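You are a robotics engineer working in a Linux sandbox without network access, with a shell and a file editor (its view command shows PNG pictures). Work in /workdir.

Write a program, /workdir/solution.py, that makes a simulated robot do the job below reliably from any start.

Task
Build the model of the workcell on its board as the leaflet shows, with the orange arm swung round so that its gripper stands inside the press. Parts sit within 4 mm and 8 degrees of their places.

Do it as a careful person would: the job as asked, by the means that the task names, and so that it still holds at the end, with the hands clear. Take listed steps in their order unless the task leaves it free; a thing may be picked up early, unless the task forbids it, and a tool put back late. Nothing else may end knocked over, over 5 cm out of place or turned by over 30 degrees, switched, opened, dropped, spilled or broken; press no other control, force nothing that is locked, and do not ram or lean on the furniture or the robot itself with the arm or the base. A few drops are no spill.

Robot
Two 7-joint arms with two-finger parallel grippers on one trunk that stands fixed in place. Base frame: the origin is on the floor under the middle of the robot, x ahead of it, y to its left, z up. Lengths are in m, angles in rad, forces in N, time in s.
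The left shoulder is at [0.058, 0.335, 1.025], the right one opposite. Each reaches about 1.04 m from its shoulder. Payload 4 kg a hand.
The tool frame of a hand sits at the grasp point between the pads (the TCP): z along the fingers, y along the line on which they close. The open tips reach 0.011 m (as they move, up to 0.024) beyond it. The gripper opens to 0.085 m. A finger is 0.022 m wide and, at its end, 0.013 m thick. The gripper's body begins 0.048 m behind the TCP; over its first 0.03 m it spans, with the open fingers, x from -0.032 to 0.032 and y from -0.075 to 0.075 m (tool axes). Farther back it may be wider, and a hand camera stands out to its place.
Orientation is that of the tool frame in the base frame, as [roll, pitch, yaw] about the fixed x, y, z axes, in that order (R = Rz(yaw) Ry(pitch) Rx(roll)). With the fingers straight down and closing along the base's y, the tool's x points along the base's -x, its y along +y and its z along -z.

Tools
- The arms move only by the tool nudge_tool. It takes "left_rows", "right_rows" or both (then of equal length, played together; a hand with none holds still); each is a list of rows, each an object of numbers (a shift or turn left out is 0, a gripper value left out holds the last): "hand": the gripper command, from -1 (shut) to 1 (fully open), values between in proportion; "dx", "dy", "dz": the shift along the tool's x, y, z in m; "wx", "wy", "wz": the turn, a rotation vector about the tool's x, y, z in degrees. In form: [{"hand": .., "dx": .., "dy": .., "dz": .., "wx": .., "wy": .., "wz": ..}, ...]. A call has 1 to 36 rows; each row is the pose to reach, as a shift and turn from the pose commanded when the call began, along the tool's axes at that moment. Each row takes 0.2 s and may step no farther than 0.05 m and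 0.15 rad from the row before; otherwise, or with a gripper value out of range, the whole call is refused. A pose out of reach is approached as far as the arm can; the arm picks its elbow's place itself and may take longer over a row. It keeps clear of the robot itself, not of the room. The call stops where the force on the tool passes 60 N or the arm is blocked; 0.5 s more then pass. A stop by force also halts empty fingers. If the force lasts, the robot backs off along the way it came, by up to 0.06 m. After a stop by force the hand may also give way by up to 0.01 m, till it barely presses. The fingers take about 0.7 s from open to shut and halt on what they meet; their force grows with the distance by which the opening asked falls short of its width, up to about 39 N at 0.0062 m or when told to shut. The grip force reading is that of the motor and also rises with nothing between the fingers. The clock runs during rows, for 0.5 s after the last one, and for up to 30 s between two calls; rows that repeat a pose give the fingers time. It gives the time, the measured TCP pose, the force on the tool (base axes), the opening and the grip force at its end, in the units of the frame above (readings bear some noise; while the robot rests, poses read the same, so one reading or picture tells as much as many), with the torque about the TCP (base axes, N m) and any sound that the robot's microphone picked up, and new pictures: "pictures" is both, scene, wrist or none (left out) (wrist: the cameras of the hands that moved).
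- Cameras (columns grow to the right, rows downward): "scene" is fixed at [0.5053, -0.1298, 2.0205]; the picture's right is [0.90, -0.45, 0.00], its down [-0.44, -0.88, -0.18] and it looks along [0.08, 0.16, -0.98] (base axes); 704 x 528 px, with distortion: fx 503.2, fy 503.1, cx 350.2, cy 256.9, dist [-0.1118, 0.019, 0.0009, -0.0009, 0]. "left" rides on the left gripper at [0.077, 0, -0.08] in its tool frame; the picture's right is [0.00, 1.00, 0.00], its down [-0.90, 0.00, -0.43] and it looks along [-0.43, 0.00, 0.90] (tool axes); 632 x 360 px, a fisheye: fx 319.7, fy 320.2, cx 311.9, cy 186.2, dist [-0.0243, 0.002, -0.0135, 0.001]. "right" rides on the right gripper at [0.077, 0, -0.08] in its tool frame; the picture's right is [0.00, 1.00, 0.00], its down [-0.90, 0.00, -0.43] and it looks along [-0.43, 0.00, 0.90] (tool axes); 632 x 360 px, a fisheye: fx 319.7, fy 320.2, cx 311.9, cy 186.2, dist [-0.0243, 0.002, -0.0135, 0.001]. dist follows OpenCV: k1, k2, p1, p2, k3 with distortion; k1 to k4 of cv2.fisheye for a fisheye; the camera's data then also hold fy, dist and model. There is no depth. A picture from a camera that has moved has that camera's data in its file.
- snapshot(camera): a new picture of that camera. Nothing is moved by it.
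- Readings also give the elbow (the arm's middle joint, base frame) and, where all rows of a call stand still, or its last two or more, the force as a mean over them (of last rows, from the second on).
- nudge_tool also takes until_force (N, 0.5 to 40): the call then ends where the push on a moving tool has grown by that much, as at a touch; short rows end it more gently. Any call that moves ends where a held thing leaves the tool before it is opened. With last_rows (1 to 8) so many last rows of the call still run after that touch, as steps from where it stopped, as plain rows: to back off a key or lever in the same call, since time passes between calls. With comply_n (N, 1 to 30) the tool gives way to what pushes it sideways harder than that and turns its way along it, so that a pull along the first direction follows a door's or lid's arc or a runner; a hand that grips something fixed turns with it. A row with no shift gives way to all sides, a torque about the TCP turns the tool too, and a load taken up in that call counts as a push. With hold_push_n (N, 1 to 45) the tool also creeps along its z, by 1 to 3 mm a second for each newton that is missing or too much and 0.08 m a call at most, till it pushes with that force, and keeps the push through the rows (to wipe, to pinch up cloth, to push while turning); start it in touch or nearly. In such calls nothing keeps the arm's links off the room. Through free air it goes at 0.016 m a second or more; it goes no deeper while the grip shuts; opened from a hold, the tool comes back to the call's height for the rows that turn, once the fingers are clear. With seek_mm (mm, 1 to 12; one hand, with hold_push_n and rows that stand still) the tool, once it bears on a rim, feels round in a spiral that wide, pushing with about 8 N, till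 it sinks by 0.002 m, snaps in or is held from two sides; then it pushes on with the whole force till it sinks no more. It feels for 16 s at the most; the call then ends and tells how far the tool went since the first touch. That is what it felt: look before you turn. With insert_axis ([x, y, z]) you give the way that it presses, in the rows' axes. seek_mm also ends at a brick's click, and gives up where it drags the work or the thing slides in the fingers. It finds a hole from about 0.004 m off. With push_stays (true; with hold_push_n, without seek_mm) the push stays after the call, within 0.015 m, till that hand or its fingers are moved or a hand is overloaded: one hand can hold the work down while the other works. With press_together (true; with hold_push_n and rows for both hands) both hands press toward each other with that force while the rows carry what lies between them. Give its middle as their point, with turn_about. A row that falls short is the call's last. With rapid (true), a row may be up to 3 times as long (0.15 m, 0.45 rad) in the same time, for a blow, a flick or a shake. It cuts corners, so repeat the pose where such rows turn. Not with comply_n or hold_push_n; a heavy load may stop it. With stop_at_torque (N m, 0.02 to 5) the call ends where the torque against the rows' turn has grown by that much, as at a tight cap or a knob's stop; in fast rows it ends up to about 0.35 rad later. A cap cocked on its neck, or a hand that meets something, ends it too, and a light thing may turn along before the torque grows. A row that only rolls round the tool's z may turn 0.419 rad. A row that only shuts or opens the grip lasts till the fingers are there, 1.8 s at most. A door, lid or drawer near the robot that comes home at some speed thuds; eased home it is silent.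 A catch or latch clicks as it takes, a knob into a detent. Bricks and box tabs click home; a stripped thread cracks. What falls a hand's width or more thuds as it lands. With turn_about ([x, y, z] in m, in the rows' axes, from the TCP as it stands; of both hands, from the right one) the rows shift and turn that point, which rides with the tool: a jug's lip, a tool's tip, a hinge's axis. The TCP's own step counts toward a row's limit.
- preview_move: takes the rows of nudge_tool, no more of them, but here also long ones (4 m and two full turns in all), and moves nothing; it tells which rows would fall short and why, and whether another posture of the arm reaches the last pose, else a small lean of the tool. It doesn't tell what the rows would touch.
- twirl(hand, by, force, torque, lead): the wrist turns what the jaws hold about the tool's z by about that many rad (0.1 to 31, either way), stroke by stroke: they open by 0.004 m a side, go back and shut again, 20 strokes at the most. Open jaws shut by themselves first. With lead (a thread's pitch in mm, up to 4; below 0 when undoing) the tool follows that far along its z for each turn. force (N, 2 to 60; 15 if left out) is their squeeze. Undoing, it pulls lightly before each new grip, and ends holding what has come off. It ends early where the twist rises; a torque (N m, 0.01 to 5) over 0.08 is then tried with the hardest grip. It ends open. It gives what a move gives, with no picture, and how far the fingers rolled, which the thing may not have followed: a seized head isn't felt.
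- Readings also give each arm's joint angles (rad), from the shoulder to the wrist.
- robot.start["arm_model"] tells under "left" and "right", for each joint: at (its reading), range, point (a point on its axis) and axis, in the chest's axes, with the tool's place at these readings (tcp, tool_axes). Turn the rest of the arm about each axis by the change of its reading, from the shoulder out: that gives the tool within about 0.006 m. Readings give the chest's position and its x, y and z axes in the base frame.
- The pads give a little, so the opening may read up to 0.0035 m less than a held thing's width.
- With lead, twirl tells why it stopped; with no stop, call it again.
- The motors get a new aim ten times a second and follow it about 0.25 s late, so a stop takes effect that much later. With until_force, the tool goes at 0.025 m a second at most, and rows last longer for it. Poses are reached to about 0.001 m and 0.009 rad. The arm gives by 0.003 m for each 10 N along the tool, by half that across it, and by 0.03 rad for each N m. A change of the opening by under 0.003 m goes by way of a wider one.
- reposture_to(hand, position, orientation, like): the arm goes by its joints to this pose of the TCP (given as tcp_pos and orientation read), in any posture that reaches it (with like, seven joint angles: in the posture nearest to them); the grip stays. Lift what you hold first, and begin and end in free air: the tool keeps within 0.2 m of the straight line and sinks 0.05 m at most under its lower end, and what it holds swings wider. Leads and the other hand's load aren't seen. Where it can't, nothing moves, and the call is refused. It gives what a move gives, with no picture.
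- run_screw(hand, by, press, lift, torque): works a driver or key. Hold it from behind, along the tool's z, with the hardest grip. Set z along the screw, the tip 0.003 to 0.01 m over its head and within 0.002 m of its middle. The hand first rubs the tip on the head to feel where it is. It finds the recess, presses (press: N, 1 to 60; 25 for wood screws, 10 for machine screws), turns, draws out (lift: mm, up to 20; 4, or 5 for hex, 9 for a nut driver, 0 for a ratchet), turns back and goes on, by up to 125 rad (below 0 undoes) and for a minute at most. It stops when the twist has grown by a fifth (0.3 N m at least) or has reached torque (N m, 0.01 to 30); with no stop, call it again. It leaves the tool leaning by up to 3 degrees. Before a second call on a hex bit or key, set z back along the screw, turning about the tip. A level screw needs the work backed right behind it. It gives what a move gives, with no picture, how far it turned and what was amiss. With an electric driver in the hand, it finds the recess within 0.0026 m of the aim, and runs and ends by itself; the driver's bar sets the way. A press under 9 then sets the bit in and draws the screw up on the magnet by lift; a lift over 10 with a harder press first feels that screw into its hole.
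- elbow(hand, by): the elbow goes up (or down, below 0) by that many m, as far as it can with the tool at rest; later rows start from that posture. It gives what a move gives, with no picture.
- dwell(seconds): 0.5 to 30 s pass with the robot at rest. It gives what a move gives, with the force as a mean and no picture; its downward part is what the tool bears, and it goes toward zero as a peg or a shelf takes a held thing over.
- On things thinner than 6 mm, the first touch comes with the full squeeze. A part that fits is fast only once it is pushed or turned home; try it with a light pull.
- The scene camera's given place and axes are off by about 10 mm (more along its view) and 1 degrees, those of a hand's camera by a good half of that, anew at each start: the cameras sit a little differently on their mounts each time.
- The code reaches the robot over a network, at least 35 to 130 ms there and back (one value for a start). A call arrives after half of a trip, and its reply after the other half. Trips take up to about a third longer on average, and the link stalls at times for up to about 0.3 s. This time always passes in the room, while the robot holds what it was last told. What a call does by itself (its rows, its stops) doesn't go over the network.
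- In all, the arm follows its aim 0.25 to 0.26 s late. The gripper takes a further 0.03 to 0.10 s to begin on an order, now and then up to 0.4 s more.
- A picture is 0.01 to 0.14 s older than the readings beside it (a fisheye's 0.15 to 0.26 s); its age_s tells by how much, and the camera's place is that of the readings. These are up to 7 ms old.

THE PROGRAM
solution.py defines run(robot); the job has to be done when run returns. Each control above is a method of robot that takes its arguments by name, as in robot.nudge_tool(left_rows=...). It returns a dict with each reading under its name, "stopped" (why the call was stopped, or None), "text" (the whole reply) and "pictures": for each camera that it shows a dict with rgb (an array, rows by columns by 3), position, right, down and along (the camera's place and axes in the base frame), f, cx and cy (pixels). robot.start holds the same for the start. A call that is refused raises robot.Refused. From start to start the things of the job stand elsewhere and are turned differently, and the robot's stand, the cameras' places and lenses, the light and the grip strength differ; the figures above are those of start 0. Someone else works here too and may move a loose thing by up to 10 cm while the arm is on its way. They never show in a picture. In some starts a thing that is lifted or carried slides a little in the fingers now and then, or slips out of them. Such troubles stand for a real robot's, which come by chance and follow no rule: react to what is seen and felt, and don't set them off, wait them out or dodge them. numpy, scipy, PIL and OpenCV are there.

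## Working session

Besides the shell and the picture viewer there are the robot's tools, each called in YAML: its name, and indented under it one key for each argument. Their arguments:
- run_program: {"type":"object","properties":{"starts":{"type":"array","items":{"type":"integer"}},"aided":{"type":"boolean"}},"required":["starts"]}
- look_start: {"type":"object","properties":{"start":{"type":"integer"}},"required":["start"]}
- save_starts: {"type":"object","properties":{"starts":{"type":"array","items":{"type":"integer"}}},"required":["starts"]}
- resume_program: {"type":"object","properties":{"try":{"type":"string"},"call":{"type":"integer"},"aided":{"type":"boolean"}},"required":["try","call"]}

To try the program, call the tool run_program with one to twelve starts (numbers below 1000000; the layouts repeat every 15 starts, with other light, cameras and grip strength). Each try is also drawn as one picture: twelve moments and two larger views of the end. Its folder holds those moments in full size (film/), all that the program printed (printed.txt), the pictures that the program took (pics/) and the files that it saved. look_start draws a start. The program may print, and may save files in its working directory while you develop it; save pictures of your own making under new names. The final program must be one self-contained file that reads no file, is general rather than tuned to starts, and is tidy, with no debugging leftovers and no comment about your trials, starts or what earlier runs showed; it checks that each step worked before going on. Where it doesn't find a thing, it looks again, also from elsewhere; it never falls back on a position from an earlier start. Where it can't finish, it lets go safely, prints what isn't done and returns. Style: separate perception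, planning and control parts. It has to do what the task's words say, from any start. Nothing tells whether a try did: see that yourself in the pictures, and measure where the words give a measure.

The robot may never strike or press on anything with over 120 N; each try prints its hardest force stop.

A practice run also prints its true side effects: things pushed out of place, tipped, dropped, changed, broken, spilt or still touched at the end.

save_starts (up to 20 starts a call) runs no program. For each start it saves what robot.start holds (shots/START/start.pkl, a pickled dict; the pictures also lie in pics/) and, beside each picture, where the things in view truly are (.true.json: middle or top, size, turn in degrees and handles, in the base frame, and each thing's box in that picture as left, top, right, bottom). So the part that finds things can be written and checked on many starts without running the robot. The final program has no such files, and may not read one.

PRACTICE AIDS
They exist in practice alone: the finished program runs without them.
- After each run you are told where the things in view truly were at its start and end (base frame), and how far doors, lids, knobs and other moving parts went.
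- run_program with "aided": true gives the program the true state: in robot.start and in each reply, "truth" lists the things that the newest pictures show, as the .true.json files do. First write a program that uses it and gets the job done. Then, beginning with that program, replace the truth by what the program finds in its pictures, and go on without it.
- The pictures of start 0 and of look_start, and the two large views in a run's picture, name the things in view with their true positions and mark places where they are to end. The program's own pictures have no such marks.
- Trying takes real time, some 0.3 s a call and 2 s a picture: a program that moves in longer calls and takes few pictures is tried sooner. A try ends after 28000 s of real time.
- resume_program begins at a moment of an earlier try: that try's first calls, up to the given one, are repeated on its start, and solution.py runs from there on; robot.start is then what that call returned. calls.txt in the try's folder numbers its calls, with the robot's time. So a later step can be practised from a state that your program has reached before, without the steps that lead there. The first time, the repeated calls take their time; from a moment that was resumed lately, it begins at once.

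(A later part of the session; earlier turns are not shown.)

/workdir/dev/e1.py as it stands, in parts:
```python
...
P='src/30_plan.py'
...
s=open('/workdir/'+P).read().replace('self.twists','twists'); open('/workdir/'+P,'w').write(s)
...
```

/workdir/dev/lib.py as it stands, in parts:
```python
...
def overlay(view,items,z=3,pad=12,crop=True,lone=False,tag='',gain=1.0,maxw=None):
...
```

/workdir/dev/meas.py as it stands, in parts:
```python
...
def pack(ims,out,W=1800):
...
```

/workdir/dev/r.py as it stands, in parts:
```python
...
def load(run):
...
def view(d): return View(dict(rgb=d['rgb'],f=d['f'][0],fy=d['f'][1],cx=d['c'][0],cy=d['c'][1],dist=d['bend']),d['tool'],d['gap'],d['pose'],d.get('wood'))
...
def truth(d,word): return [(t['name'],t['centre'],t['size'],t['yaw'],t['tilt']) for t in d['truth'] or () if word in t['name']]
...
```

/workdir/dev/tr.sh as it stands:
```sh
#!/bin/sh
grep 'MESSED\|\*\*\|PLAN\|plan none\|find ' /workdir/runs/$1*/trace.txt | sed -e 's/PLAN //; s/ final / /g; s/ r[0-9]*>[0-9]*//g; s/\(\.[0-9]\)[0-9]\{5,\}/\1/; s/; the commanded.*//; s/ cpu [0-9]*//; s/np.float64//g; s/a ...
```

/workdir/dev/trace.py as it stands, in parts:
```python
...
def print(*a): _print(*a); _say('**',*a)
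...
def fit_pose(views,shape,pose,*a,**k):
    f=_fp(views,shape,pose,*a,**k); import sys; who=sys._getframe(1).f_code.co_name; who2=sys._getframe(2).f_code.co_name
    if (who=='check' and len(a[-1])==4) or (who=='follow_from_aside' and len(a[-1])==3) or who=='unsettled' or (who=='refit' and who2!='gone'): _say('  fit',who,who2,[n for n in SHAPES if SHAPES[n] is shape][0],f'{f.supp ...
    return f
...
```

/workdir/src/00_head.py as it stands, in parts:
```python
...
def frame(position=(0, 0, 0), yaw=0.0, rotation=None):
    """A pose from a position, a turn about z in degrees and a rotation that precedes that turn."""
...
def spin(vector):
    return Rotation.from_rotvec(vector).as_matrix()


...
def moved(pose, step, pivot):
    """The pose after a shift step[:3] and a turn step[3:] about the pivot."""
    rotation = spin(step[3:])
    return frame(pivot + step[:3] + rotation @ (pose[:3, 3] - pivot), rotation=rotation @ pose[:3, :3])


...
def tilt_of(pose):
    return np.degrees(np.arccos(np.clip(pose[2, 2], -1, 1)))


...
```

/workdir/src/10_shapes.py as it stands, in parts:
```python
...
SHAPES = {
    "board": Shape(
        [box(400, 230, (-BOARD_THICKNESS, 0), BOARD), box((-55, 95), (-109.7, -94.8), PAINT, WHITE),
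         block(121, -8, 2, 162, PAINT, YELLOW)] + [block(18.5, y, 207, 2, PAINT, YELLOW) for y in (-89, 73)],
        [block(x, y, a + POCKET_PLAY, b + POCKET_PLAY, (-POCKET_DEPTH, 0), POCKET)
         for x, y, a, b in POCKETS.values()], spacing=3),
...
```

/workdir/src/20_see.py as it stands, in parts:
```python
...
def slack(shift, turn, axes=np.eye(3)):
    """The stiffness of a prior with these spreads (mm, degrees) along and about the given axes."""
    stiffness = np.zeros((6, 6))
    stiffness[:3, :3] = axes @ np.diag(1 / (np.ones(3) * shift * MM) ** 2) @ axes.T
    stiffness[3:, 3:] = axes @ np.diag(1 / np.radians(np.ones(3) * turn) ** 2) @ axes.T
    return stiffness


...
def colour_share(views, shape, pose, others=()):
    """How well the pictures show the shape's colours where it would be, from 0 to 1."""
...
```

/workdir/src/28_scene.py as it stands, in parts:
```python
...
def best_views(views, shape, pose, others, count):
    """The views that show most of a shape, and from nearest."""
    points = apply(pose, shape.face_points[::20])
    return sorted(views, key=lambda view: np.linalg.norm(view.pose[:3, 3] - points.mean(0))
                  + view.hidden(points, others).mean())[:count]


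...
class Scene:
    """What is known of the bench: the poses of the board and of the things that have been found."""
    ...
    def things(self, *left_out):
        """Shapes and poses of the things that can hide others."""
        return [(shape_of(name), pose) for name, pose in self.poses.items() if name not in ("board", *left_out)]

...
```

run_program:
  starts: [82,85,86,87,88,89,90]
  aided: true

```text
start 82: the program ran to its end; ended at 1038 s after 496 calls; force stops 0; side effects: none; picture: runs/031_start82/film.png
truly, at the start (base frame, m): model press middle [0.745, 0.378, 0.8], turned -121.0 degrees; model press crown middle [0.587, 0.517, 0.75], turned -82.0 degrees; model cabinet middle [0.6, 0.349, 0.76], turned -63.0 degrees; model vat middle [0.732, 0.477, 0.789], turned -103.0 degrees; model conveyor middle [0.659, -0.307, 0.767], turned -86.0 degrees; model fence middle [0.835, 0.415, 0.79], turned -61.0 degrees; model fence middle [0.849, -0.126, 0.79], turned -113.0 degrees; model pedestal middle [0.583, -0.165, 0.761], turned -101.0 degrees; orange model arm middle [0.609, -0.24, 0.777], turned -85.0 degrees; orange model forearm middle [0.673, -0.184, 0.748], turned -92.0 degrees; model gripper middle [0.738, -0.177, 0.746], turned -102.0 degrees; layout board middle [0.685, 0.11, 0.747], turned -90.0 degrees
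truly, at the end (base frame, m): model press middle [0.64, 0.238, 0.806], turned -90.0 degrees; model press crown middle [0.64, 0.238, 0.868], turned -90.0 degrees; model cabinet middle [0.64, 0.238, 0.891], turned -90.0 degrees; model vat middle [0.747, 0.238, 0.795], turned -90.0 degrees; model conveyor middle [0.685, -0.048, 0.773], turned -90.0 degrees; model fence middle [0.78, 0.145, 0.796], turned -90.0 degrees; model fence middle [0.78, 0.04, 0.796], turned -90.0 degrees; model pedestal middle [0.641, 0.075, 0.767], turned -90.0 degrees; orange model arm middle [0.641, 0.078, 0.806], turned -90.0 degrees; orange model forearm middle [0.64, 0.131, 0.832], turned -90.0 degrees; model gripper middle [0.64, 0.219, 0.828], turned -90.0 degrees
right fence: stopped in row 1 (right hand): the held thing left the tool; the commanded pose is now the measured one
pedestal SLID [-0.61  5.52 -8.79 20.89  0.14 -0.26]
pedestal: it is not in the hand as it was
The model is built.
cpu 598 MB 447

start 85: the program ran to its end; ended at 1253 s after 544 calls; force stops 0; side effects: none; picture: runs/031_start85/film.png
truly, at the start (base frame, m): model press middle [0.692, 0.372, 0.8], turned -85.0 degrees; model press crown middle [0.603, 0.513, 0.75], turned -86.0 degrees; model cabinet middle [0.729, 0.441, 0.76], turned -73.0 degrees; model vat middle [0.718, 0.529, 0.789], turned -116.0 degrees; model conveyor middle [0.684, -0.354, 0.767], turned -92.0 degrees; model fence middle [0.864, 0.32, 0.79], turned -88.0 degrees; model fence middle [0.844, -0.212, 0.79], turned -54.0 degrees; model pedestal middle [0.558, -0.13, 0.761], turned -80.0 degrees; orange model arm middle [0.607, -0.279, 0.777], turned -58.0 degrees; orange model forearm middle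 [0.675, -0.172, 0.748], turned -61.0 degrees; model gripper middle [0.764, -0.236, 0.746], turned -73.0 degrees; layout board middle [0.685, 0.11, 0.747], turned -90.0 degrees
truly, at the end (base frame, m): model press middle [0.641, 0.238, 0.806], turned -90.0 degrees; model press crown middle [0.641, 0.238, 0.868], turned -90.0 degrees; model cabinet middle [0.641, 0.238, 0.891], turned -90.0 degrees; model vat middle [0.747, 0.237, 0.795], turned -90.0 degrees; model conveyor middle [0.685, -0.049, 0.773], turned -90.0 degrees; model fence middle [0.78, 0.145, 0.796], turned -90.0 degrees; model fence middle [0.78, 0.04, 0.796], turned -90.0 degrees; model pedestal middle [0.641, 0.074, 0.767], turned -90.0 degrees; orange model arm middle [0.641, 0.078, 0.806], turned -90.0 degrees; orange model forearm middle [0.641, 0.13, 0.832], turned -90.0 degrees; model gripper middle [0.64, 0.218, 0.828], turned -89.0 degrees
conveyor: stopped in row 4 (right hand): the held thing left the tool; the commanded pose is now the measured one
arm: it does not show where it was
cabinet: stopped in row 7 (left hand): the held thing left the tool; the commanded pose is now the measured one
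cabinet SLID [-0.06  4.99 -3.97  5.02 -0.22  0.13]
The model is built.
cpu 1351 MB 554

start 86: the program ran to its end; ended at 815 s after 396 calls; force stops 0; side effects: none; picture: runs/031_start86/film.png
truly, at the start (base frame, m): model press middle [0.761, 0.39, 0.8], turned -122.0 degrees; model press crown middle [0.627, 0.494, 0.75], turned -104.0 degrees; model cabinet middle [0.647, 0.417, 0.76], turned -94.0 degrees; model vat middle [0.725, 0.484, 0.789], turned -104.0 degrees; model conveyor middle [0.755, -0.341, 0.767], turned -116.0 degrees; model fence middle [0.87, 0.37, 0.79], turned -76.0 degrees; model fence middle [0.837, -0.21, 0.79], turned -91.0 degrees; model pedestal middle [0.569, -0.162, 0.761], turned -88.0 degrees; orange model arm middle [0.63, -0.231, 0.777], turned -100.0 degrees; orange model forearm middle [0.684, -0.174, 0.748], turned -95.0 degrees; model gripper middle [0.765, -0.22, 0.746], turned -63.0 degrees; layout board middle [0.685, 0.11, 0.747], turned -90.0 degrees
truly, at the end (base frame, m): model press middle [0.639, 0.238, 0.806], turned -90.0 degrees; model press crown middle [0.639, 0.238, 0.868], turned -90.0 degrees; model cabinet middle [0.639, 0.238, 0.891], turned -91.0 degrees; model vat middle [0.746, 0.236, 0.795], turned -90.0 degrees; model conveyor middle [0.683, -0.049, 0.773], turned -91.0 degrees; model fence middle [0.779, 0.143, 0.796], turned -90.0 degrees; model fence middle [0.779, 0.038, 0.796], turned -90.0 degrees; model pedestal middle [0.638, 0.075, 0.767], turned -90.0 degrees; orange model arm middle [0.638, 0.078, 0.806], turned -91.0 degrees; orange model forearm middle [0.639, 0.13, 0.832], turned -91.0 degrees; model gripper middle [0.64, 0.218, 0.828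], turned -91.0 degrees
pedestal: it does not show in its place
The model is built.
cpu 341 MB 494

start 87: the program ran to its end; ended at 1145 s after 534 calls; force stops 0; side effects: none; picture: runs/031_start87/film.png
truly, at the start (base frame, m): model press middle [0.725, 0.401, 0.8], turned -68.0 degrees; model press crown middle [0.611, 0.516, 0.75], turned -115.0 degrees; model cabinet middle [0.593, 0.405, 0.76], turned -124.0 degrees; model vat middle [0.727, 0.545, 0.789], turned -83.0 degrees; model conveyor middle [0.631, -0.332, 0.767], turned -94.0 degrees; model fence middle [0.84, 0.286, 0.79], turned -87.0 degrees; model fence middle [0.855, -0.16, 0.79], turned -63.0 degrees; model pedestal middle [0.591, -0.163, 0.761], turned -95.0 degrees; orange model arm middle [0.597, -0.237, 0.777], turned -101.0 degrees; orange model forearm middle [0.683, -0.173, 0.748], turned -113.0 degrees; model gripper middle [0.776, -0.218, 0.746], turned -67.0 degrees; layout board middle [0.685, 0.11, 0.747], turned -90.0 degrees
truly, at the end (base frame, m): model press middle [0.641, 0.236, 0.806], turned -91.0 degrees; model press crown middle [0.641, 0.236, 0.868], turned -91.0 degrees; model cabinet middle [0.641, 0.236, 0.891], turned -91.0 degrees; model vat middle [0.747, 0.235, 0.795], turned -90.0 degrees; model conveyor middle [0.683, -0.051, 0.773], turned -91.0 degrees; model fence middle [0.779, 0.141, 0.796], turned -91.0 degrees; model fence middle [0.778, 0.036, 0.796], turned -90.0 degrees; model pedestal middle [0.639, 0.073, 0.767], turned -90.0 degrees; orange model arm middle [0.639, 0.076, 0.806], turned -91.0 degrees; orange model forearm middle [0.64, 0.129, 0.832], turned -91.0 degrees; model gripper middle [0.641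, 0.216, 0.828], turned -91.0 degrees
conveyor: stopped in row 3 (right hand): the held thing left the tool; the commanded pose is now the measured one
gripper: stopped in row 3 (right hand): the held thing left the tool; the commanded pose is now the measured one
gripper SLID [ 0.02 -0.58 -0.67 -3.46 -0.2  -0.58]
crown: not where it was: crown
The model is built.
cpu 674 MB 502

start 88: the program ran to its end; ended at 721 s after 375 calls; force stops 0; side effects: none; picture: runs/031_start88/film.png
truly, at the start (base frame, m): model press middle [0.708, 0.389, 0.8], turned -73.0 degrees; model press crown middle [0.599, 0.446, 0.75], turned -102.0 degrees; model cabinet middle [0.615, 0.343, 0.76], turned -85.0 degrees; model vat middle [0.707, 0.54, 0.789], turned -81.0 degrees; model conveyor middle [0.759, -0.345, 0.767], turned -59.0 degrees; model fence middle [0.86, 0.422, 0.79], turned -94.0 degrees; model fence middle [0.881, -0.175, 0.79], turned -73.0 degrees; model pedestal middle [0.6, -0.152, 0.761], turned -86.0 degrees; orange model arm middle [0.618, -0.265, 0.777], turned -70.0 degrees; orange model forearm middle [0.691, -0.202, 0.748], turned -102.0 degrees; model gripper middle [0.763, -0.214, 0.746], turned -90.0 degrees; layout board middle [0.685, 0.11, 0.747], turned -90.0 degrees
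truly, at the end (base frame, m): model press middle [0.641, 0.238, 0.806], turned -90.0 degrees; model press crown middle [0.641, 0.238, 0.868], turned -90.0 degrees; model cabinet middle [0.642, 0.238, 0.891], turned -90.0 degrees; model vat middle [0.747, 0.237, 0.795], turned -90.0 degrees; model conveyor middle [0.685, -0.048, 0.773], turned -90.0 degrees; model fence middle [0.78, 0.145, 0.796], turned -90.0 degrees; model fence middle [0.78, 0.04, 0.796], turned -90.0 degrees; model pedestal middle [0.64, 0.075, 0.767], turned -90.0 degrees; orange model arm middle [0.64, 0.078, 0.806], turned -90.0 degrees; orange model forearm middle [0.64, 0.13, 0.832], turned -90.0 degrees; model gripper middle [0.641, 0.218, 0.828], turned -91.0 degrees
The model is built.
cpu 312 MB 454

start 89: the program ran to its end; ended at 1048 s after 516 calls; force stops 0; side effects: none; picture: runs/031_start89/film.png
truly, at the start (base frame, m): model press middle [0.735, 0.375, 0.8], turned -64.0 degrees; model press crown middle [0.627, 0.522, 0.75], turned -85.0 degrees; model cabinet middle [0.569, 0.351, 0.76], turned -80.0 degrees; model vat middle [0.761, 0.488, 0.789], turned -102.0 degrees; model conveyor middle [0.662, -0.352, 0.767], turned -79.0 degrees; model fence middle [0.901, 0.372, 0.79], turned -124.0 degrees; model fence middle [0.815, -0.154, 0.79], turned -93.0 degrees; model pedestal middle [0.593, -0.146, 0.761], turned -91.0 degrees; orange model arm middle [0.596, -0.251, 0.777], turned -66.0 degrees; orange model forearm middle [0.709, -0.224, 0.748], turned -95.0 degrees; model gripper middle [0.764, -0.204, 0.746], turned -88.0 degrees; layout board middle [0.685, 0.11, 0.747], turned -90.0 degrees
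truly, at the end (base frame, m): model press middle [0.641, 0.238, 0.806], turned -90.0 degrees; model press crown middle [0.641, 0.238, 0.868], turned -90.0 degrees; model cabinet middle [0.64, 0.238, 0.891], turned -90.0 degrees; model vat middle [0.747, 0.238, 0.795], turned -91.0 degrees; model conveyor middle [0.685, -0.048, 0.773], turned -90.0 degrees; model fence middle [0.78, 0.145, 0.796], turned -90.0 degrees; model fence middle [0.781, 0.041, 0.796], turned -90.0 degrees; model pedestal middle [0.64, 0.075, 0.767], turned -90.0 degrees; orange model arm middle [0.64, 0.079, 0.806], turned -90.0 degrees; orange model forearm middle [0.639, 0.131, 0.832], turned -90.0 degrees; model gripper middle [0.639, 0.219, 0.828], turned -90.0 degrees
right fence: stopped in row 5 (right hand): the arm was blocked; the commanded pose is now the measured one
left fence: stopped in row 2 (left hand): the held thing left the tool; the commanded pose is now the measured one
cabinet: stopped in row 1 (left hand): the held thing left the tool; the commanded pose is now the measured one
The model is built.
cpu 497 MB 467

start 90: the program ran to its end; ended at 1854 s after 886 calls; force stops 0; side effects: none; picture: runs/031_start90/film.png
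truly, at the start (base frame, m): model press middle [0.74, 0.423, 0.8], turned -82.0 degrees; model press crown middle [0.608, 0.517, 0.75], turned -55.0 degrees; model cabinet middle [0.59, 0.399, 0.76], turned -61.0 degrees; model vat middle [0.739, 0.533, 0.789], turned -76.0 degrees; model conveyor middle [0.635, -0.348, 0.767], turned -105.0 degrees; model fence middle [0.853, 0.43, 0.79], turned -97.0 degrees; model fence middle [0.835, -0.199, 0.79], turned -78.0 degrees; model pedestal middle [0.586, -0.149, 0.761], turned -88.0 degrees; orange model arm middle [0.62, -0.217, 0.777], turned -68.0 degrees; orange model forearm middle [0.689, -0.219, 0.748], turned -74.0 degrees; model gripper middle [0.767, -0.226, 0.746], turned -79.0 degrees; layout board middle [0.685, 0.11, 0.747], turned -90.0 degrees
truly, at the end (base frame, m): model press middle [0.64, 0.238, 0.806], turned -91.0 degrees; model press crown middle [0.64, 0.238, 0.868], turned -91.0 degrees; model cabinet middle [0.64, 0.238, 0.891], turned -90.0 degrees; model vat middle [0.747, 0.237, 0.795], turned -90.0 degrees; model conveyor middle [0.683, -0.049, 0.773], turned -90.0 degrees; model fence middle [0.779, 0.144, 0.796], turned -90.0 degrees; model fence middle [0.779, 0.039, 0.796], turned -90.0 degrees; model pedestal middle [0.639, 0.074, 0.767], turned 90.0 degrees; orange model arm middle [0.639, 0.078, 0.806], turned -89.0 degrees; orange model forearm middle [0.639, 0.13, 0.832], turned -89.0 degrees; model gripper middle [0.637, 0.218, 0.828], turned -89.0 degrees
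press: not where it was: press
press: stopped in row 3 (left hand): the held thing left the tool; the commanded pose is now the measured one
pedestal: stopped in row 10 (left hand): the held thing left the tool; the commanded pose is now the measured one
pedestal SLID [-0.25  0.5   9.84 -2.95 -0.6   0.59]
pedestal SLID [ 0.12  3.8   2.32 -2.83 -0.16  0.26]
pedestal SLID [-0.23 -0.88  3.77  3.69 -0.21 -0.02]
pedestal SLID [ 0.42 -2.06  2.75  1.52 -0.07  0.28]
pedestal SLID [-0.74 -4.99  2.91 -4.76 -0.29  0.08]
pedestal SLID [  0.25  -3.42 -18.49  11.18   0.19   0.31]
pedestal: it does not show in its place
forearm: stopped in row 5 (right hand): the held thing left the tool; the commanded pose is now the measured one
forearm: it does not show in its place
The model is built.
cpu 1124 MB 543
```

```bash
cd /workdir && for s in 85 86 89 90; do echo == $s; dev/tr.sh 031_start$s; done
```

```text
== 85
42 conveyor right w42 s[ 0. 0. 44.] tw0 lean-0>-0 h-2>-0 True
51 ** conveyor: stopped in row 4 (right hand): the held thing left the tool
57 find conveyor True 2 m0.67 [ 686.78 -341.86 761. ] [-0.1 1. 0. ] -84.5 ERR [-0.77 0.67 -0. ] tilt 90.0/90
66 find conveyor True 5 m0.53 [ 686.76 -342.6 761. ] [-0.1 1. 0. ] -84.5 ERR [-0.78 -0.07 -0. ] tilt 90.0/90
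73 find conveyor True 4 m0.64 [ 686.42 -340.99 761. ] [-0.09 1. 0. ] -84.5 ERR [-1.1 1.54 -0. ] tilt 90.0/90
82 find conveyor True 7 m0.59 [ 687.14 -342.5 761.01] [-0.1 1. -0. ] -84.4 ERR [-0.42 0.02 -0.11] tilt 90.2/90
115 find conveyor True 14 m0.59 [ 686.88 -341.99 761. ] [-0.1 1. 0. ] -84.5 ERR [-0.66 0.54 -0. ] tilt 90.0/90
124 find conveyor True 7 m0.57 [ 686.92 -342.51 761. ] [-0.1 1. 0. ] -84.5 ERR [-0.61 0.02 -0. ] tilt 90.0/90
141 conveyor right w53 s[ 5. 48. 26.6] tw0 lean0>-53 h5>-9 False => left w42 s[ 0. 0. 44.] tw0.0 lean37>10 h0>-0 True
195 press left w43 s[ 0. 0. 63.5] tw0 lean-0>-0 h5>-0 True
217 vat left w50 s[ 0. 0. 72.] tw0 lean-0>-0 h-26>-0 True
239 right fence left w4 s[-15. 0. 88.] tw0 lean50>50 h-54>-90 True
269 left fence left w4 s[ 0. 0. 88.] tw40 lean35>35 h-49>-90 True
299 pedestal left w44 s[ 0. 0. 16.5] tw0 lean0>0 h-81>-90 True
322 arm right w18 s[-11. 0. 50.] tw0 lean-10>-10 h-57>-90 True
328 ** arm: it does not show where it was
335 find arm True 2 m0.82 [ 607.29 -277.23 740. ] [ 0. -0. 1.] -60.2 ERR [ 0.13 -0.2 0.35] tilt 0.0/0
344 find arm True 5 m0.85 [ 607.19 -277.49 740. ] [ 0. -0. 1.] -59.8 ERR [ 0.02 -0.47 0.35] tilt 0.0/0
344 arm left w18 s[-11. 0. 50.] tw0 lean20>20 h-60>-90 True
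367 forearm left w14 s[-28. 0. 8.] tw0 lean20>20 h-61>-90 True
396 gripper right w18 s[0. 0. 8.] tw-20 lean25>22 h87>90 True
437 crown left w54 s[ 0. 0. 11.] tw0 lean-0>-0 h4>-0 True
459 cabinet left w24 s[ 0. 0. 26.] tw0 lean-0>-0 h17>-0 True
469 ** cabinet: stopped in row 7 (left hand): the held thing left the tool
475 find cabinet True 2 m1.00 [639.33 437.98 751.8 ] [-0.14 0.99 0. ] -82.0 ERR [-0.42 0.54 -0.2 ] tilt 90.0/90
484 find cabinet True 5 m0.97 [639.81 437.92 751.8 ] [-0.14 0.99 0. ] -82.1 ERR [ 0.11 0.48 -0.2 ] tilt 90.0/90
498 cabinet left w52 s[ 4. 0. 26.] tw0 lean-35>55 h98>89 True
517 ** cabinet SLID [-0.06 4.99 -3.97 5.02 -0.22 0.13]
544 ** The model is built.
== 86
42 conveyor right w42 s[ 0. 0. 44.] tw0 lean-0>-0 h-27>0 True
72 press left w43 s[ 0. 0. 63.5] tw0 lean-0>-0 h-32>0 True
97 vat left w50 s[ 0. 0. 72.] tw0 lean-0>-0 h-14>0 True
119 right fence right w4 s[15. 0. 88.] tw-20 lean50>50 h69>90 True
150 left fence left w4 s[ 0. 0. 88.] tw30 lean35>35 h-46>-90 True
185 pedestal left w44 s[ 0. 0. 16.5] tw0 lean5>5 h-88>-90 True
213 ** pedestal: it does not show in its place
228 arm right w18 s[-11. 0. 50.] tw0 lean10>10 h80>90 True
262 forearm right w19 s[0. 0. 9.] tw0 lean5>5 h85>90 True
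285 gripper right w18 s[0. 0. 8.] tw0 lean5>5 h-63>-90 False
301 gripper right w18 s[0. 0. 8.] tw0 lean25>22 h90>90 True
338 crown left w54 s[ 0. 0. 11.] tw-10 lean10>10 h-24>0 True
360 cabinet left w24 s[ 0. 0. 26.] tw0 lean-0>-0 h-3>0 True
396 ** The model is built.
== 89
42 conveyor right w42 s[ 0. 0. 44.] tw0 lean-0>-0 h11>-0 True
63 press left w43 s[ 0. 0. 63.5] tw0 lean-0>-0 h25>-0 True
91 vat left w50 s[ 0. 0. 72.] tw0 lean5>5 h-13>-0 True
119 right fence right w4 s[15. 0. 88.] tw-10 lean50>50 h75>90 True
159 ** right fence: stopped in row 5 (right hand): the arm was blocked
165 find right fence True 2 m0.98 [ 816.46 -156.49 740.75] [0. 0. 1.] -104.0 ERR [-0.54 0.51 0.55] tilt 0.0/0
174 find right fence True 5 m0.74 [ 816.11 -157.43 740.75] [0. 0. 1.] -103.9 ERR [-0.89 -0.43 0.55] tilt 0.0/0
174 right fence right w4 s[15. 0. 88.] tw0 lean60>60 h76>90 True
203 left fence left w4 s[ 0. 0. 88.] tw-20 lean35>35 h36>90 False
220 left fence left w4 s[-15. 0. 88.] tw0 lean30>30 h-90>-90 True
233 ** left fence: stopped in row 2 (left hand): the held thing left the tool
239 find left fence True 2 m0.94 [731.17 372.37 740.75] [-0. -0. 1.] -89.7 ERR [-0.83 -0.63 0.55] tilt 0.0/0
248 find left fence True 5 m0.88 [732.52 373.16 740.75] [0. 0. 1.] -89.5 ERR [0.52 0.16 0.55] tilt 0.0/0
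262 left fence left w4 s[15. 0. 88.] tw0 lean40>40 h-90>-90 True
291 pedestal right w44 s[ 0. 0. 16.5] tw0 lean5>5 h89>90 True
319 arm right w18 s[-11. 0. 50.] tw0 lean10>10 h114>90 True
342 forearm right w19 s[0. 0. 9.] tw0 lean5>5 h85>90 True
365 gripper right w18 s[0. 0. 8.] tw0 lean25>22 h92>90 True
411 crown left w54 s[ 0. 0. 11.] tw0 lean-0>0 h4>-0 True
433 cabinet left w24 s[ 0. 0. 26.] tw0 lean5>5 h10>0 True
444 ** cabinet: stopped in row 1 (left hand): the held thing left the tool
450 find cabinet True 2 m1.00 [559.44 346.4 740.75] [-0. 0. 1.] -81.3 ERR [-0.56 1.4 0.5 ] tilt 0.0/0
461 find cabinet True 5 m0.98 [559.14 346.18 740.75] [ 0. -0. 1.] -81.6 ERR [-0.86 1.18 0.5 ] tilt 0.0/0
476 cabinet left w24 s[ 0. 0. 26.] tw0 lean-5>-5 h8>0 True
516 ** The model is built.
== 90
42 conveyor right w42 s[ 0. 0. 44.] tw0 lean-0>-0 h-15>-0 True
76 press left w43 s[ 0. 0. 63.5] tw0 lean-0>-0 h8>-0 True
81 ** press: not where it was: press
88 find press True 2 m0.86 [679.05 446.96 739.56] [ 0. -0. 1.] -81.2 ERR [-0.95 0.96 0.06] tilt 0.0/0
100 find press True 5 m0.61 [679.34 446.2 739.56] [-0. -0. 1.] -81.3 ERR [-0.66 0.2 0.06] tilt 0.0/0
100 press left w48 s[ 0. -31. 100.] tw0 lean10>10 h9>-0 True
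110 ** press: stopped in row 3 (left hand): the held thing left the tool
116 find press True 2 m0.86 [663.8 444.9 739.56] [-0. -0. 1.] -79.8 ERR [-0.2 0.9 0.06] tilt 0.0/0
128 find press True 5 m0.80 [663.99 444.77 739.56] [ 0. -0. 1.] -79.8 ERR [-0.01 0.77 0.06] tilt 0.0/0
141 press left w48 s[ 0. -31. 100.] tw0 lean-10>-10 h10>-0 True
163 vat left w50 s[ 0. 0. 72.] tw0 lean5>5 h14>-0 True
185 right fence left w4 s[-15. 0. 88.] tw20 lean50>50 h-58>-90 True
230 left fence left w4 s[ 0. 0. 88.] tw50 lean35>35 h-47>-90 True
265 pedestal left w44 s[ 0. 0. 16.5] tw0 lean5>5 h-88>-90 True
277 ** pedestal: stopped in row 10 (left hand): the held thing left the tool
299 find pedestal True 2 m0.92 [632.73 46.89 753.56] [-0. -0. 1.] -97.8 ERR [-0.27 -1.11 -0.19] tilt 0.0/0
309 find pedestal True 5 m0.73 [631.5 48.14 776.15] [ 0.08 0. -1. ] -81.1 ERR [ 0.14 0.16 -20.04] tilt 175.6/0
323 pedestal right w44 s[0. 0. 6.] tw0 lean44>-69 h-8>-65 False => left w44 s[ 0. 0. 16.5] tw0.0 lean-73>15 h127>-90 True
401 ** pedestal SLID [-0.25 0.5 9.84 -2.95 -0.6 0.59]
413 ** pedestal SLID [ 0.12 3.8 2.32 -2.83 -0.16 0.26]
425 ** pedestal SLID [-0.23 -0.88 3.77 3.69 -0.21 -0.02]
467 ** pedestal SLID [ 0.42 -2.06 2.75 1.52 -0.07 0.28]
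476 ** pedestal SLID [-0.74 -4.99 2.91 -4.76 -0.29 0.08]
509 ** pedestal SLID [ 0.25 -3.42 -18.49 11.18 0.19 0.31]
527 ** pedestal: it does not show in its place
554 find pedestal True 7 m0.91 [639.32 61.27 775.67] [-0.02 0.78 -0.63] -87.9 ERR [-0.1 0.83 -0.65] tilt 128.8/131
554 pedestal left w44 s[ 0. 0. 16.5] tw0 lean-4>58 h91>-116 False => right w44 s[ 0. 0. 16.5] tw0.0 lean-68>5 h175>-0 True
609 arm right w18 s[-11. 0. 50.] tw0 lean10>10 h112>90 True
632 forearm right w19 s[0. 0. 9.] tw0 lean5>5 h106>90 True
643 ** forearm: stopped in row 5 (right hand): the held thing left the tool
649 find forearm True 2 m0.94 [ 693.39 -268.35 749.57] [-0.96 -0.29 -0.01] -72.6 ERR [ 1.15 -0.13 -1.06] tilt 90.8/90
658 find forearm True 5 m0.75 [ 693.21 -268.49 749.57] [-0.96 -0.29 -0.01] -72.5 ERR [ 0.89 -0.31 -1.06] tilt 90.8/90
671 forearm right w14 s[-48. 0. 6.8] tw0 lean-1>37 h107>3 False => left w19 s[0. 0. 9.] tw0.0 lean53>-0 h3>90 True
733 ** forearm: it does not show in its place
758 find forearm True 7 m0.92 [640.21 90.74 831.71] [-0.03 0.08 1. ] -89.8 ERR [-0.04 0.55 -0.2 ] tilt 5.0/5
758 forearm left w19 s[0. 0. 9.] tw0 lean5>0 h-90>-90 True
779 gripper right w18 s[0. 0. 8.] tw-10 lean25>21 h91>90 True
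818 crown left w54 s[ 0. 0. 11.] tw0 lean-0>0 h35>-0 True
840 cabinet left w24 s[ 0. 0. 26.] tw0 lean-0>0 h29>-0 True
886 ** The model is built.
```

```bash
cd /workdir && awk -F'[][]' '{split($2,a," "); if (a[1]>=119 && a[1]<=160) print}' runs/031_start89/trace.txt | cut -c1-330; echo ======; awk -F'[][]' '{split($2,a," "); if (a[1]>=195 && a[1]<=228) print}' runs/031_start86/trace.txt | cut -c1-260
```

```text
[119 237.4]   fit check _check vat 0.67/185 [-0.5  -0.34 -0.18  0.01  0.02 -0.99]
[119 237.4] check vat True 1 [-0.5  -0.34 -0.18  0.01  0.02 -0.99] ERR [-0.4  -0.05  0.57] tilt 0.0/0
[119 237.4] PLAN right fence right w4 s[15.  0. 88.] tw-10 lean50>50 h75>90 r695>730 final True
[125 273.6]   fit refit _take fence 0.94/143 [ 1.01 -0.36  0.08  0.04  0.17  1.15]
[126 277.3]   call {'until_force': 7} [ 813.5 -177.9  836.2] F [-0.5, 0.3, 0.5] M [0.0, 0.0, 0.0] gap 0.0364 
[129 279.5] load right fence 0.90 gap 4.3 [ 0.63  1.75 -0.19  0.06  0.13 -0.35] in tool [-57.99  -0.01  80.38]
[137 291.6]   fit follow_from_aside _measure fence 0.46/564 [ 0.02 -0.41  0.33  0.33  0.04 -0.11]
[137 291.6]  measure [-22.87   1.38  33.22   0.28   0.03  -0.18] ERR [ 0.12  0.41 25.77] tilt 0.3/0
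[142 304.6]   fit follow_from_aside _measure fence 0.53/611 [ 0.03 -2.13 -0.82 -1.76 -0.09 -0.07]
[142 304.6]  measure [ 7.98 -1.14 30.89 -0.39 -0.92 -0.27] ERR [ 7.14 -0.52 24.43] tilt 1.0/8
[147 317.4]   fit follow_from_aside _measure fence 0.61/615 [-0.05 -1.17  2.62 -0.69 -0.02 -0.01]
[147 317.4]  measure [-1.86 -0.9  21.22 -0.44  0.3  -0.13] ERR [ 2.37 -0.24 13.77] tilt 0.5/2
[148 326.4]   call {} [782.5  15.3 849.3] F [-2.7, -0.7, -2.1] M [-0.05, 0.25, -0.02] gap 0.0043 stops so far: 1 | stopped in row 5 (right hand): the arm was blocked
[153 336.3]   call {'until_force': 3} [ 810.5 -179.5  840.7] F [-0.1, 0.1, 0.2] M [-0.03, -0.03, -0.01] gap 0.0041 stops so far: 1 | stopped in row 5 (right hand): touch
[159 345.0] ** right fence: stopped in row 5 (right hand): the arm was blocked; the commanded pose is now the measured one
======
[199 450.3]  measure [ 1.5  -2.23 23.67 -0.04  0.31 -0.01] ERR [ 2.07  0.44 -1.78] tilt 0.3/0
[202 453.7]  measure [-1.2   0.41 11.17 -0.04  0.35 -0.02] ERR [ 2.39  1.08 -1.28] tilt 0.3/0
[202 453.7]  seated tool [639.09  78.29 779.63]
[203 456.2]   call {'until_force': 4} [638.2  77.8 783.8] F [-1.0, 0.8, -1.6] M [0.03, -0.03, 0.0] gap 0.0441 stopped in row 6 (left hand): touch
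[204 458.1]   call {'hold_push_n': 5} [639.2  78.3 784.8] F [-1.0, 3.9, 2.1] M [0.0, 0.03, -0.03] gap 0.0441 
[207 461.2]  measure [ 0.01 -1.01 12.75 -0.03  0.29 -0.01] ERR [ 1.57  0.65 -1.69] tilt 0.3/0
[207 461.2]  seated tool [638.89  79.01 778.55]
[208 463.9]   call {'until_force': 4} [639.   78.7 778.7] F [0.3, -0.1, -2.7] M [0.05, 0.0, 0.0] gap 0.0441 
[209 465.7]   call {'hold_push_n': 5} [639.   78.7 778.6] F [-0.3, 0.3, 1.7] M [0.06, -0.07, 0.02] gap 0.0441 
[213 470.2]   fit check _check pedestal 0.62/187 [-0.29  0.36  0.54  0.01  0.03 -0.11]
[213 470.2] check pedestal False 1 [-1.76  0.7  -2.63 -2.66  2.5   0.53] ERR [ 1.61  1.34 -3.12] tilt 3.7/0
[213 470.2] ** pedestal: it does not show in its place
[228 497.0]   fit check _check pedestal 0.74/672 [-0.99  0.08  0.64  0.01 -0.   -0.22]
[228 497.0] check pedestal True 4 [-0.99  0.08  0.64  0.01 -0.   -0.22] ERR [ 1.47 -0.27  0.19] tilt 0.0/0
[228 497.0] PLAN arm right w18 s[-11.   0.  50.] tw0 lean10>10 h80>90 r573>695 final True
```

```bash
cd /workdir && sed -n 1,201p src/20_see.py
```

```text
# ======================================================================================
# Perception
# ======================================================================================

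BEVEL = 0.9 * MM


def log_colours(rgb):
    return np.log(rgb + 6) @ np.array([[0, 1, 0], [1, -1, -1], [0, 0, 1]], np.float32)


class View:
    """One picture of a hand's fisheye camera, with the poses of tool and camera and the bench's colour in it."""

    def __init__(self, picture, tool, gap, pose, wood):
        self.rgb = np.asarray(picture["rgb"])
        self.focal = np.array([picture["f"], picture.get("fy", picture["f"])])
        self.centre = np.array([picture["cx"], picture["cy"]])
        self.bend = np.asarray(picture["dist"], float)
        self.tool, self.gap, self.pose, self.wood = tool, gap, pose, wood
        self.smooth = cv2.GaussianBlur(self.rgb.astype(np.float32), (0, 0), 0.6)
        self.soft = cv2.GaussianBlur(self.smooth, (0, 0), 0.8)
        self.free, self.likenesses = self._unblocked(), {}

    def project(self, points, pose=None):
        local = apply(inverse(self.pose if pose is None else pose), points)
        side = np.hypot(local[..., 0], local[..., 1]) + 1e-12
        angle = np.minimum(np.arctan2(side, local[..., 2]), 1.3)
        square = angle ** 2
        k1, k2, k3, k4 = self.bend[:4]
        scale = angle * (1 + square * (k1 + square * (k2 + square * (k3 + square * k4)))) / side
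        return local[..., :2] * scale[..., None] * self.focal + self.centre

    def _unblocked(self):
        """The pixels that show the room: neither the fingers nor the dark corners."""
        height, width = self.rgb.shape[:2]
        free = np.zeros((height, width), np.uint8)
        cv2.circle(free, tuple(int(c) for c in self.centre), int(self.focal[0] * 0.98), 1, -1)
        free[:4], free[-4:], free[:, :4], free[:, -4:] = 0, 0, 0, 0
        for low, high in hand_boxes(self.gap)[:8]:
            corners = np.array(list(itertools.product(*[np.linspace(a, b, 4) for a, b in zip(low, high)])))
            outline = cv2.convexHull(self.project(apply(self.tool, corners)).round().astype(np.int32))
            cv2.fillConvexPoly(free, outline, 0)
            cv2.polylines(free, [outline], True, 0, 5)
        return free.astype(bool)

    def colours(self, points):
        """The colours that the picture shows at some points, in the terms of COLOURS."""
        return log_colours(self.lookup(self.smooth, self.project(points)))

    def likeness(self, material):
        """From 0 to 1, how much each pixel looks like the material."""
        if material not in self.likenesses:
            low, high = np.transpose(COLOURS[material])
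            colours = log_colours(self.smooth) - self.wood
            excess = (colours - np.clip(colours, low, high)) / [0.15, 0.04, 0.05]
            self.likenesses[material] = np.exp(-0.5 * (excess ** 2).sum(2)).astype(np.float32)
        return self.likenesses[material]

    @staticmethod
    def lookup(image, pixels):
        columns = np.clip(pixels[..., 0] + 0.5, 0, image.shape[1] - 1).astype(int)
        return image[np.clip(pixels[..., 1] + 0.5, 0, image.shape[0] - 1).astype(int), columns]

    def hidden(self, points, others):
        """Which points lie behind the fingers or other things, or outside the picture."""
        hidden = ~self.lookup(self.free, self.project(points))
        rays = points - self.pose[:3, 3]
        for shape, pose in others:
            hidden |= shape.cast(pose, self.pose[:3, 3], unit(rays))[0] < np.linalg.norm(rays, axis=1) - MM
        return hidden


class Edges:
    """Points on edges as a view should show them, each with the direction across its edge in the picture."""

    def __init__(self, view, points, sideways, trust, rise=0):
        self.view, self.points, self.sideways, self.trust = view, points, sideways, trust
        self.rise, self.pixels = rise * np.ones(len(points)), view.project(points)
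        along = view.project(points + np.cross(sideways, unit(points - view.pose[:3, 3])) * 0.1 * MM) - self.pixels
        self.across = unit(along[:, ::-1] * [-1, 1])
        aside = view.project(points + sideways * 0.1 * MM) - self.pixels
        self.across *= np.sign((aside * self.across).sum(1))[:, None]

    def match(self, reach):
        """How far across each point the picture has its edge (pixels), and a weight for that."""
        steps = np.arange(-reach - 1, reach + 1.01, 0.5)
        if not len(self.points):
            return np.zeros(0), np.zeros(0)
        along = self.across[:, ::-1] * [1, -1]
        line = self.pixels[:, None] + self.across[:, None] * steps[:, None]
        profile = 0
        for side in (-1, 0, 1):
            spots = (line + side * along[:, None]).astype(np.float32)
            profile = profile + cv2.remap(self.view.smooth, spots[..., 0], spots[..., 1], cv2.INTER_CUBIC) / 3
        slope = profile[:, 2:] - profile[:, :-2]
        strength = np.sqrt((slope ** 2).mean(2)) * (slope[..., 2] * self.rise[:, None] >= 0)
        before, here, after = strength[:, :-2], strength[:, 1:-1], strength[:, 2:]
        merit = np.where((here >= before) & (here > after), here, 0) * np.exp(-0.5 * (steps[2:-2] / reach) ** 2)
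        rows, best = np.arange(len(merit)), merit.argmax(1)
        before, here, after = before[rows, best], here[rows, best], after[rows, best]
        offset = steps[2:-2][best] + 0.25 * (after - before) / np.maximum(2 * here - before - after, 1e-6)
        weight = np.clip((here - 2.5) / 8, 0, 1) * (merit[rows, best] > 0) * self.trust
        return np.where(weight > 0, offset, 0), weight

    def motion(self, pivot):
        """Pixels across the edges for each unit of shift, and of turn about the pivot."""
        shift = np.stack([((self.view.project(self.points + 1e-5 * axis) - self.pixels) * self.across).sum(1)
                          for axis in np.eye(3)], axis=1) / 1e-5
        return np.c_[shift, np.cross(self.points - pivot, shift)]


def edges_of(view, shape, pose, others=(), lone=True):
    """The edges of a shape that a view should show; if lone, only those with no other edge close beside them."""
    eye, points = view.pose[:3, 3], apply(pose, shape.edge_points)
    keep = view.lookup(view.free, view.project(points))
    points, tangents = points[keep], shape.edge_tangents[keep] @ pose[:3, :3].T
    reach, rays = np.linalg.norm(points - eye, axis=1), unit(points - eye)
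    sideways = np.cross(rays, tangents)
    good, sideways = np.linalg.norm(sideways, axis=1) > 0.3, unit(sideways)
    probes = unit(rays + sideways * (np.array([-2.4, -0.4, 0.4, 2.4]) / view.focal[0])[:, None, None])
    distance, normal, material, smooth = [
        values.reshape(4, len(points), *values.shape[1:]) for values in shape.cast(pose, eye, probes.reshape(-1, 3))]
    distance = np.minimum(distance, 9.0)

    def differ(a, b):
        bent = (normal[a] * normal[b]).sum(1) < np.where(smooth[a] & smooth[b], 0.3, 0.9)
        spot = probes[b] * distance[b, :, None] - probes[a] * distance[a, :, None]
        apart = np.abs((spot * normal[a]).sum(1)) > 3 * MM
        return (material[a] != material[b]) | ((material[a] != NOTHING) & (bent | apart))

    good &= differ(1, 2) & (np.abs(np.minimum(distance[1], distance[2]) - reach) < 1.5 * MM)
    if lone:
        good &= ~differ(0, 1) & ~differ(2, 3)
    for side in (-4, 4):
        good[good] = ~view.hidden(points[good] + sideways[good] * (side * reach[good] / view.focal[0])[:, None], others)
    # Edges are rounded and lit from above, so the line between a top and a side shows a little down the side.
    crease = (np.abs(distance[1:3] - reach) < 3 * MM).all(0) & (((normal[2] - normal[1]) * sideways).sum(1) > 0.2)
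    upper = np.where(normal[1][:, 2:] > normal[2][:, 2:], normal[1], normal[2])
    points = points - BEVEL * upper * (crease * np.abs(normal[1][:, 2] - normal[2][:, 2]))[:, None]
    rise = RISES[material[1], material[2]]
    return Edges(view, points[good], sideways[good], np.where(crease, 0.5, 1.0)[good], rise[good])


def solve(rows, offsets, weights, stiffness, pull, scale):
    """Robust least squares with a prior. Gives the step and its information matrix."""
    step = np.zeros(rows.shape[1])
    for width in (3, 2, 1.4, 1, 1, 1):
        trust = weights / (1 + ((offsets - rows @ step) / (scale * width)) ** 2) ** 2 / (2 * scale) ** 2
        information = rows.T @ (rows * trust[:, None]) + stiffness
        step = np.linalg.solve(information, rows.T @ (offsets * trust) + stiffness @ pull)
    return step, information


def slack(shift, turn, axes=np.eye(3)):
    """The stiffness of a prior with these spreads (mm, degrees) along and about the given axes."""
    stiffness = np.zeros((6, 6))
    stiffness[:3, :3] = axes @ np.diag(1 / (np.ones(3) * shift * MM) ** 2) @ axes.T
    stiffness[3:, 3:] = axes @ np.diag(1 / np.radians(np.ones(3) * turn) ** 2) @ axes.T
    return stiffness


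class Fit:
    """A fitted pose, which of its edge points were found in place, and the pose's spread."""

    def __init__(self, pose, found, information):
        self.pose, self.found, self.count = pose, found, len(found)
        self.support, self.evidence = found.sum() / max(self.count, 1), 2 * found.sum() - self.count
        self.spread = np.sqrt(np.diag(np.linalg.inv(information)))


def fit_edges(edges_at, pose, expected, stiffness, reaches):
    """Moves a pose till its edges, which a function lists view by view, lie on those in the pictures."""
    for reach in reaches:
        by_view = edges_at(pose)
        offsets, weights = np.hstack([edges.match(reach) for edges in by_view])
        rows = np.vstack([edges.motion(pose[:3, 3]) for edges in by_view])
        scale = reach / 4 + 0.3 * (len(by_view) > 1)
        step, information = solve(rows, offsets, weights, stiffness, step_between(pose, expected), scale)
        pose = moved(pose, step, pose[:3, 3])
    return Fit(pose, (np.abs(offsets - rows @ step) < 0.3 + scale) & (weights > 0.1), information)


def fit_pose(views, shape, pose, stiffness, others=(), reaches=(5, 3, 2, 2)):
    return fit_edges(lambda now: [edges_of(view, shape, now, others) for view in views], pose, pose, stiffness, reaches)


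def colour_share(views, shape, pose, others=()):
    """How well the pictures show the shape's colours where it would be, from 0 to 1."""
    some = slice(None, None, 1 + len(shape.face_points) // 1000)
    points, normals = apply(pose, shape.face_points[some]), shape.face_normals[some] @ pose[:3, :3].T
    values = [np.zeros(1)]
    for view in views:
        eye = view.pose[:3, 3]
        rays = unit(points - eye)
        seen = np.flatnonzero((normals * rays).sum(1) < -0.25)
        seen = seen[shape.cast(pose, eye, rays[seen])[0] > np.linalg.norm(points[seen] - eye, axis=1) - MM]
        seen = seen[~view.hidden(points[seen], others)]
        pixels, materials = view.project(points[seen]), shape.face_materials[some][seen]
        values += [view.lookup(view.likeness(material), pixels[materials == material]) for material in set(materials)]
    return np.concatenate(values).mean()
```

```bash
cd /workdir/dev && cat > g7.py <<'EOF'
from r import *
D=load('031_start90'); name='pedestal'
ns=[x['n'] for x in D['views'] if 277<=x['n']<=309]; print(ns)
d=D['by'][309]; s=Scene(d['poses']['board']); s.poses=dict(d['poses']); P=s.poses[name]
vs=[view(D['by'][n]) for n in ns[-5:]]
others=s.things(name); sh=SHAPES[name]
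F=frame([631.5e-3,48.14e-3,776.15e-3],-81.1,spin([np.pi,0,0]))
print(truth(d,'pedestal'))
ims=[]
for tag,Q in (('up',P),('down',P@moved(np.eye(4),np.r_[0,0,0,np.pi,0,0],sh.middle)),('down2',P@moved(np.eye(4),np.r_[0,0,0,np.pi,0,0],sh.middle)@frame((0,0,0.019)))):
    bv=best_views(vs,sh,Q,(),4)
    f=fit_pose(bv,sh,Q,slack([4,4,3],[4,4,6]),others,(4,3,2,2)); print(tag,f.support,f.count,f.evidence,colour_share(bv,sh,f.pose,others),f.pose[:3,3]*1e3,tilt_of(f.pose))
    if tag!='down': ims+=[overlay(v,[(sh,f.pose)],z=3,lone=True,tag=tag,pad=20) for v in vs]
pack(ims)
EOF
python g7.py; grep -n "pedestal" ../src/10_shapes.py; sed -n 1,281p ../src/10_shapes.py | sed -n '/def pedestal/,/^def [a-oq-z]/p' | head -30
```

```text
[281, 285, 289, 292, 296, 299, 302, 306, 309]
[('model pedestal', [0.633, 0.048, 0.775], [0.044, 0.044, 0.043], -98.0, 0)]
up 0.6757679180887372 586 206 0.9013964178434063 [632.48  48.08 754.64] 1.5949021060329691
down 0.2928870292887029 478 -198 0.8621132300332417 [634.28  48.71 797.3 ] 176.73036996231798
down2 0.7362637362637363 546 258 0.9050239799484564 [633.05  47.46 775.23] 177.06382415330114
177:           "left fence": (-35, 95, 90, 14), "right fence": (70, 95, 90, 14), "pedestal": (35, -45, 44, 44)}
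199:    "pedestal": Shape([box(43.8, 43.8, (0, 21), SLATE), post(0, 0, 4.9, (21, 42.5), STEEL)]),
236:       for name in ("conveyor", "press", "vat", "right fence", "left fence", "pedestal")},
237:    "arm": Joint("pedestal", (0, 0, 21), 21.5),
248:PERIODS = {"conveyor": 180, "vat": 180, "press": 180, "fence": 180, "pedestal": 90, "arm": 360, "forearm": 360,
```

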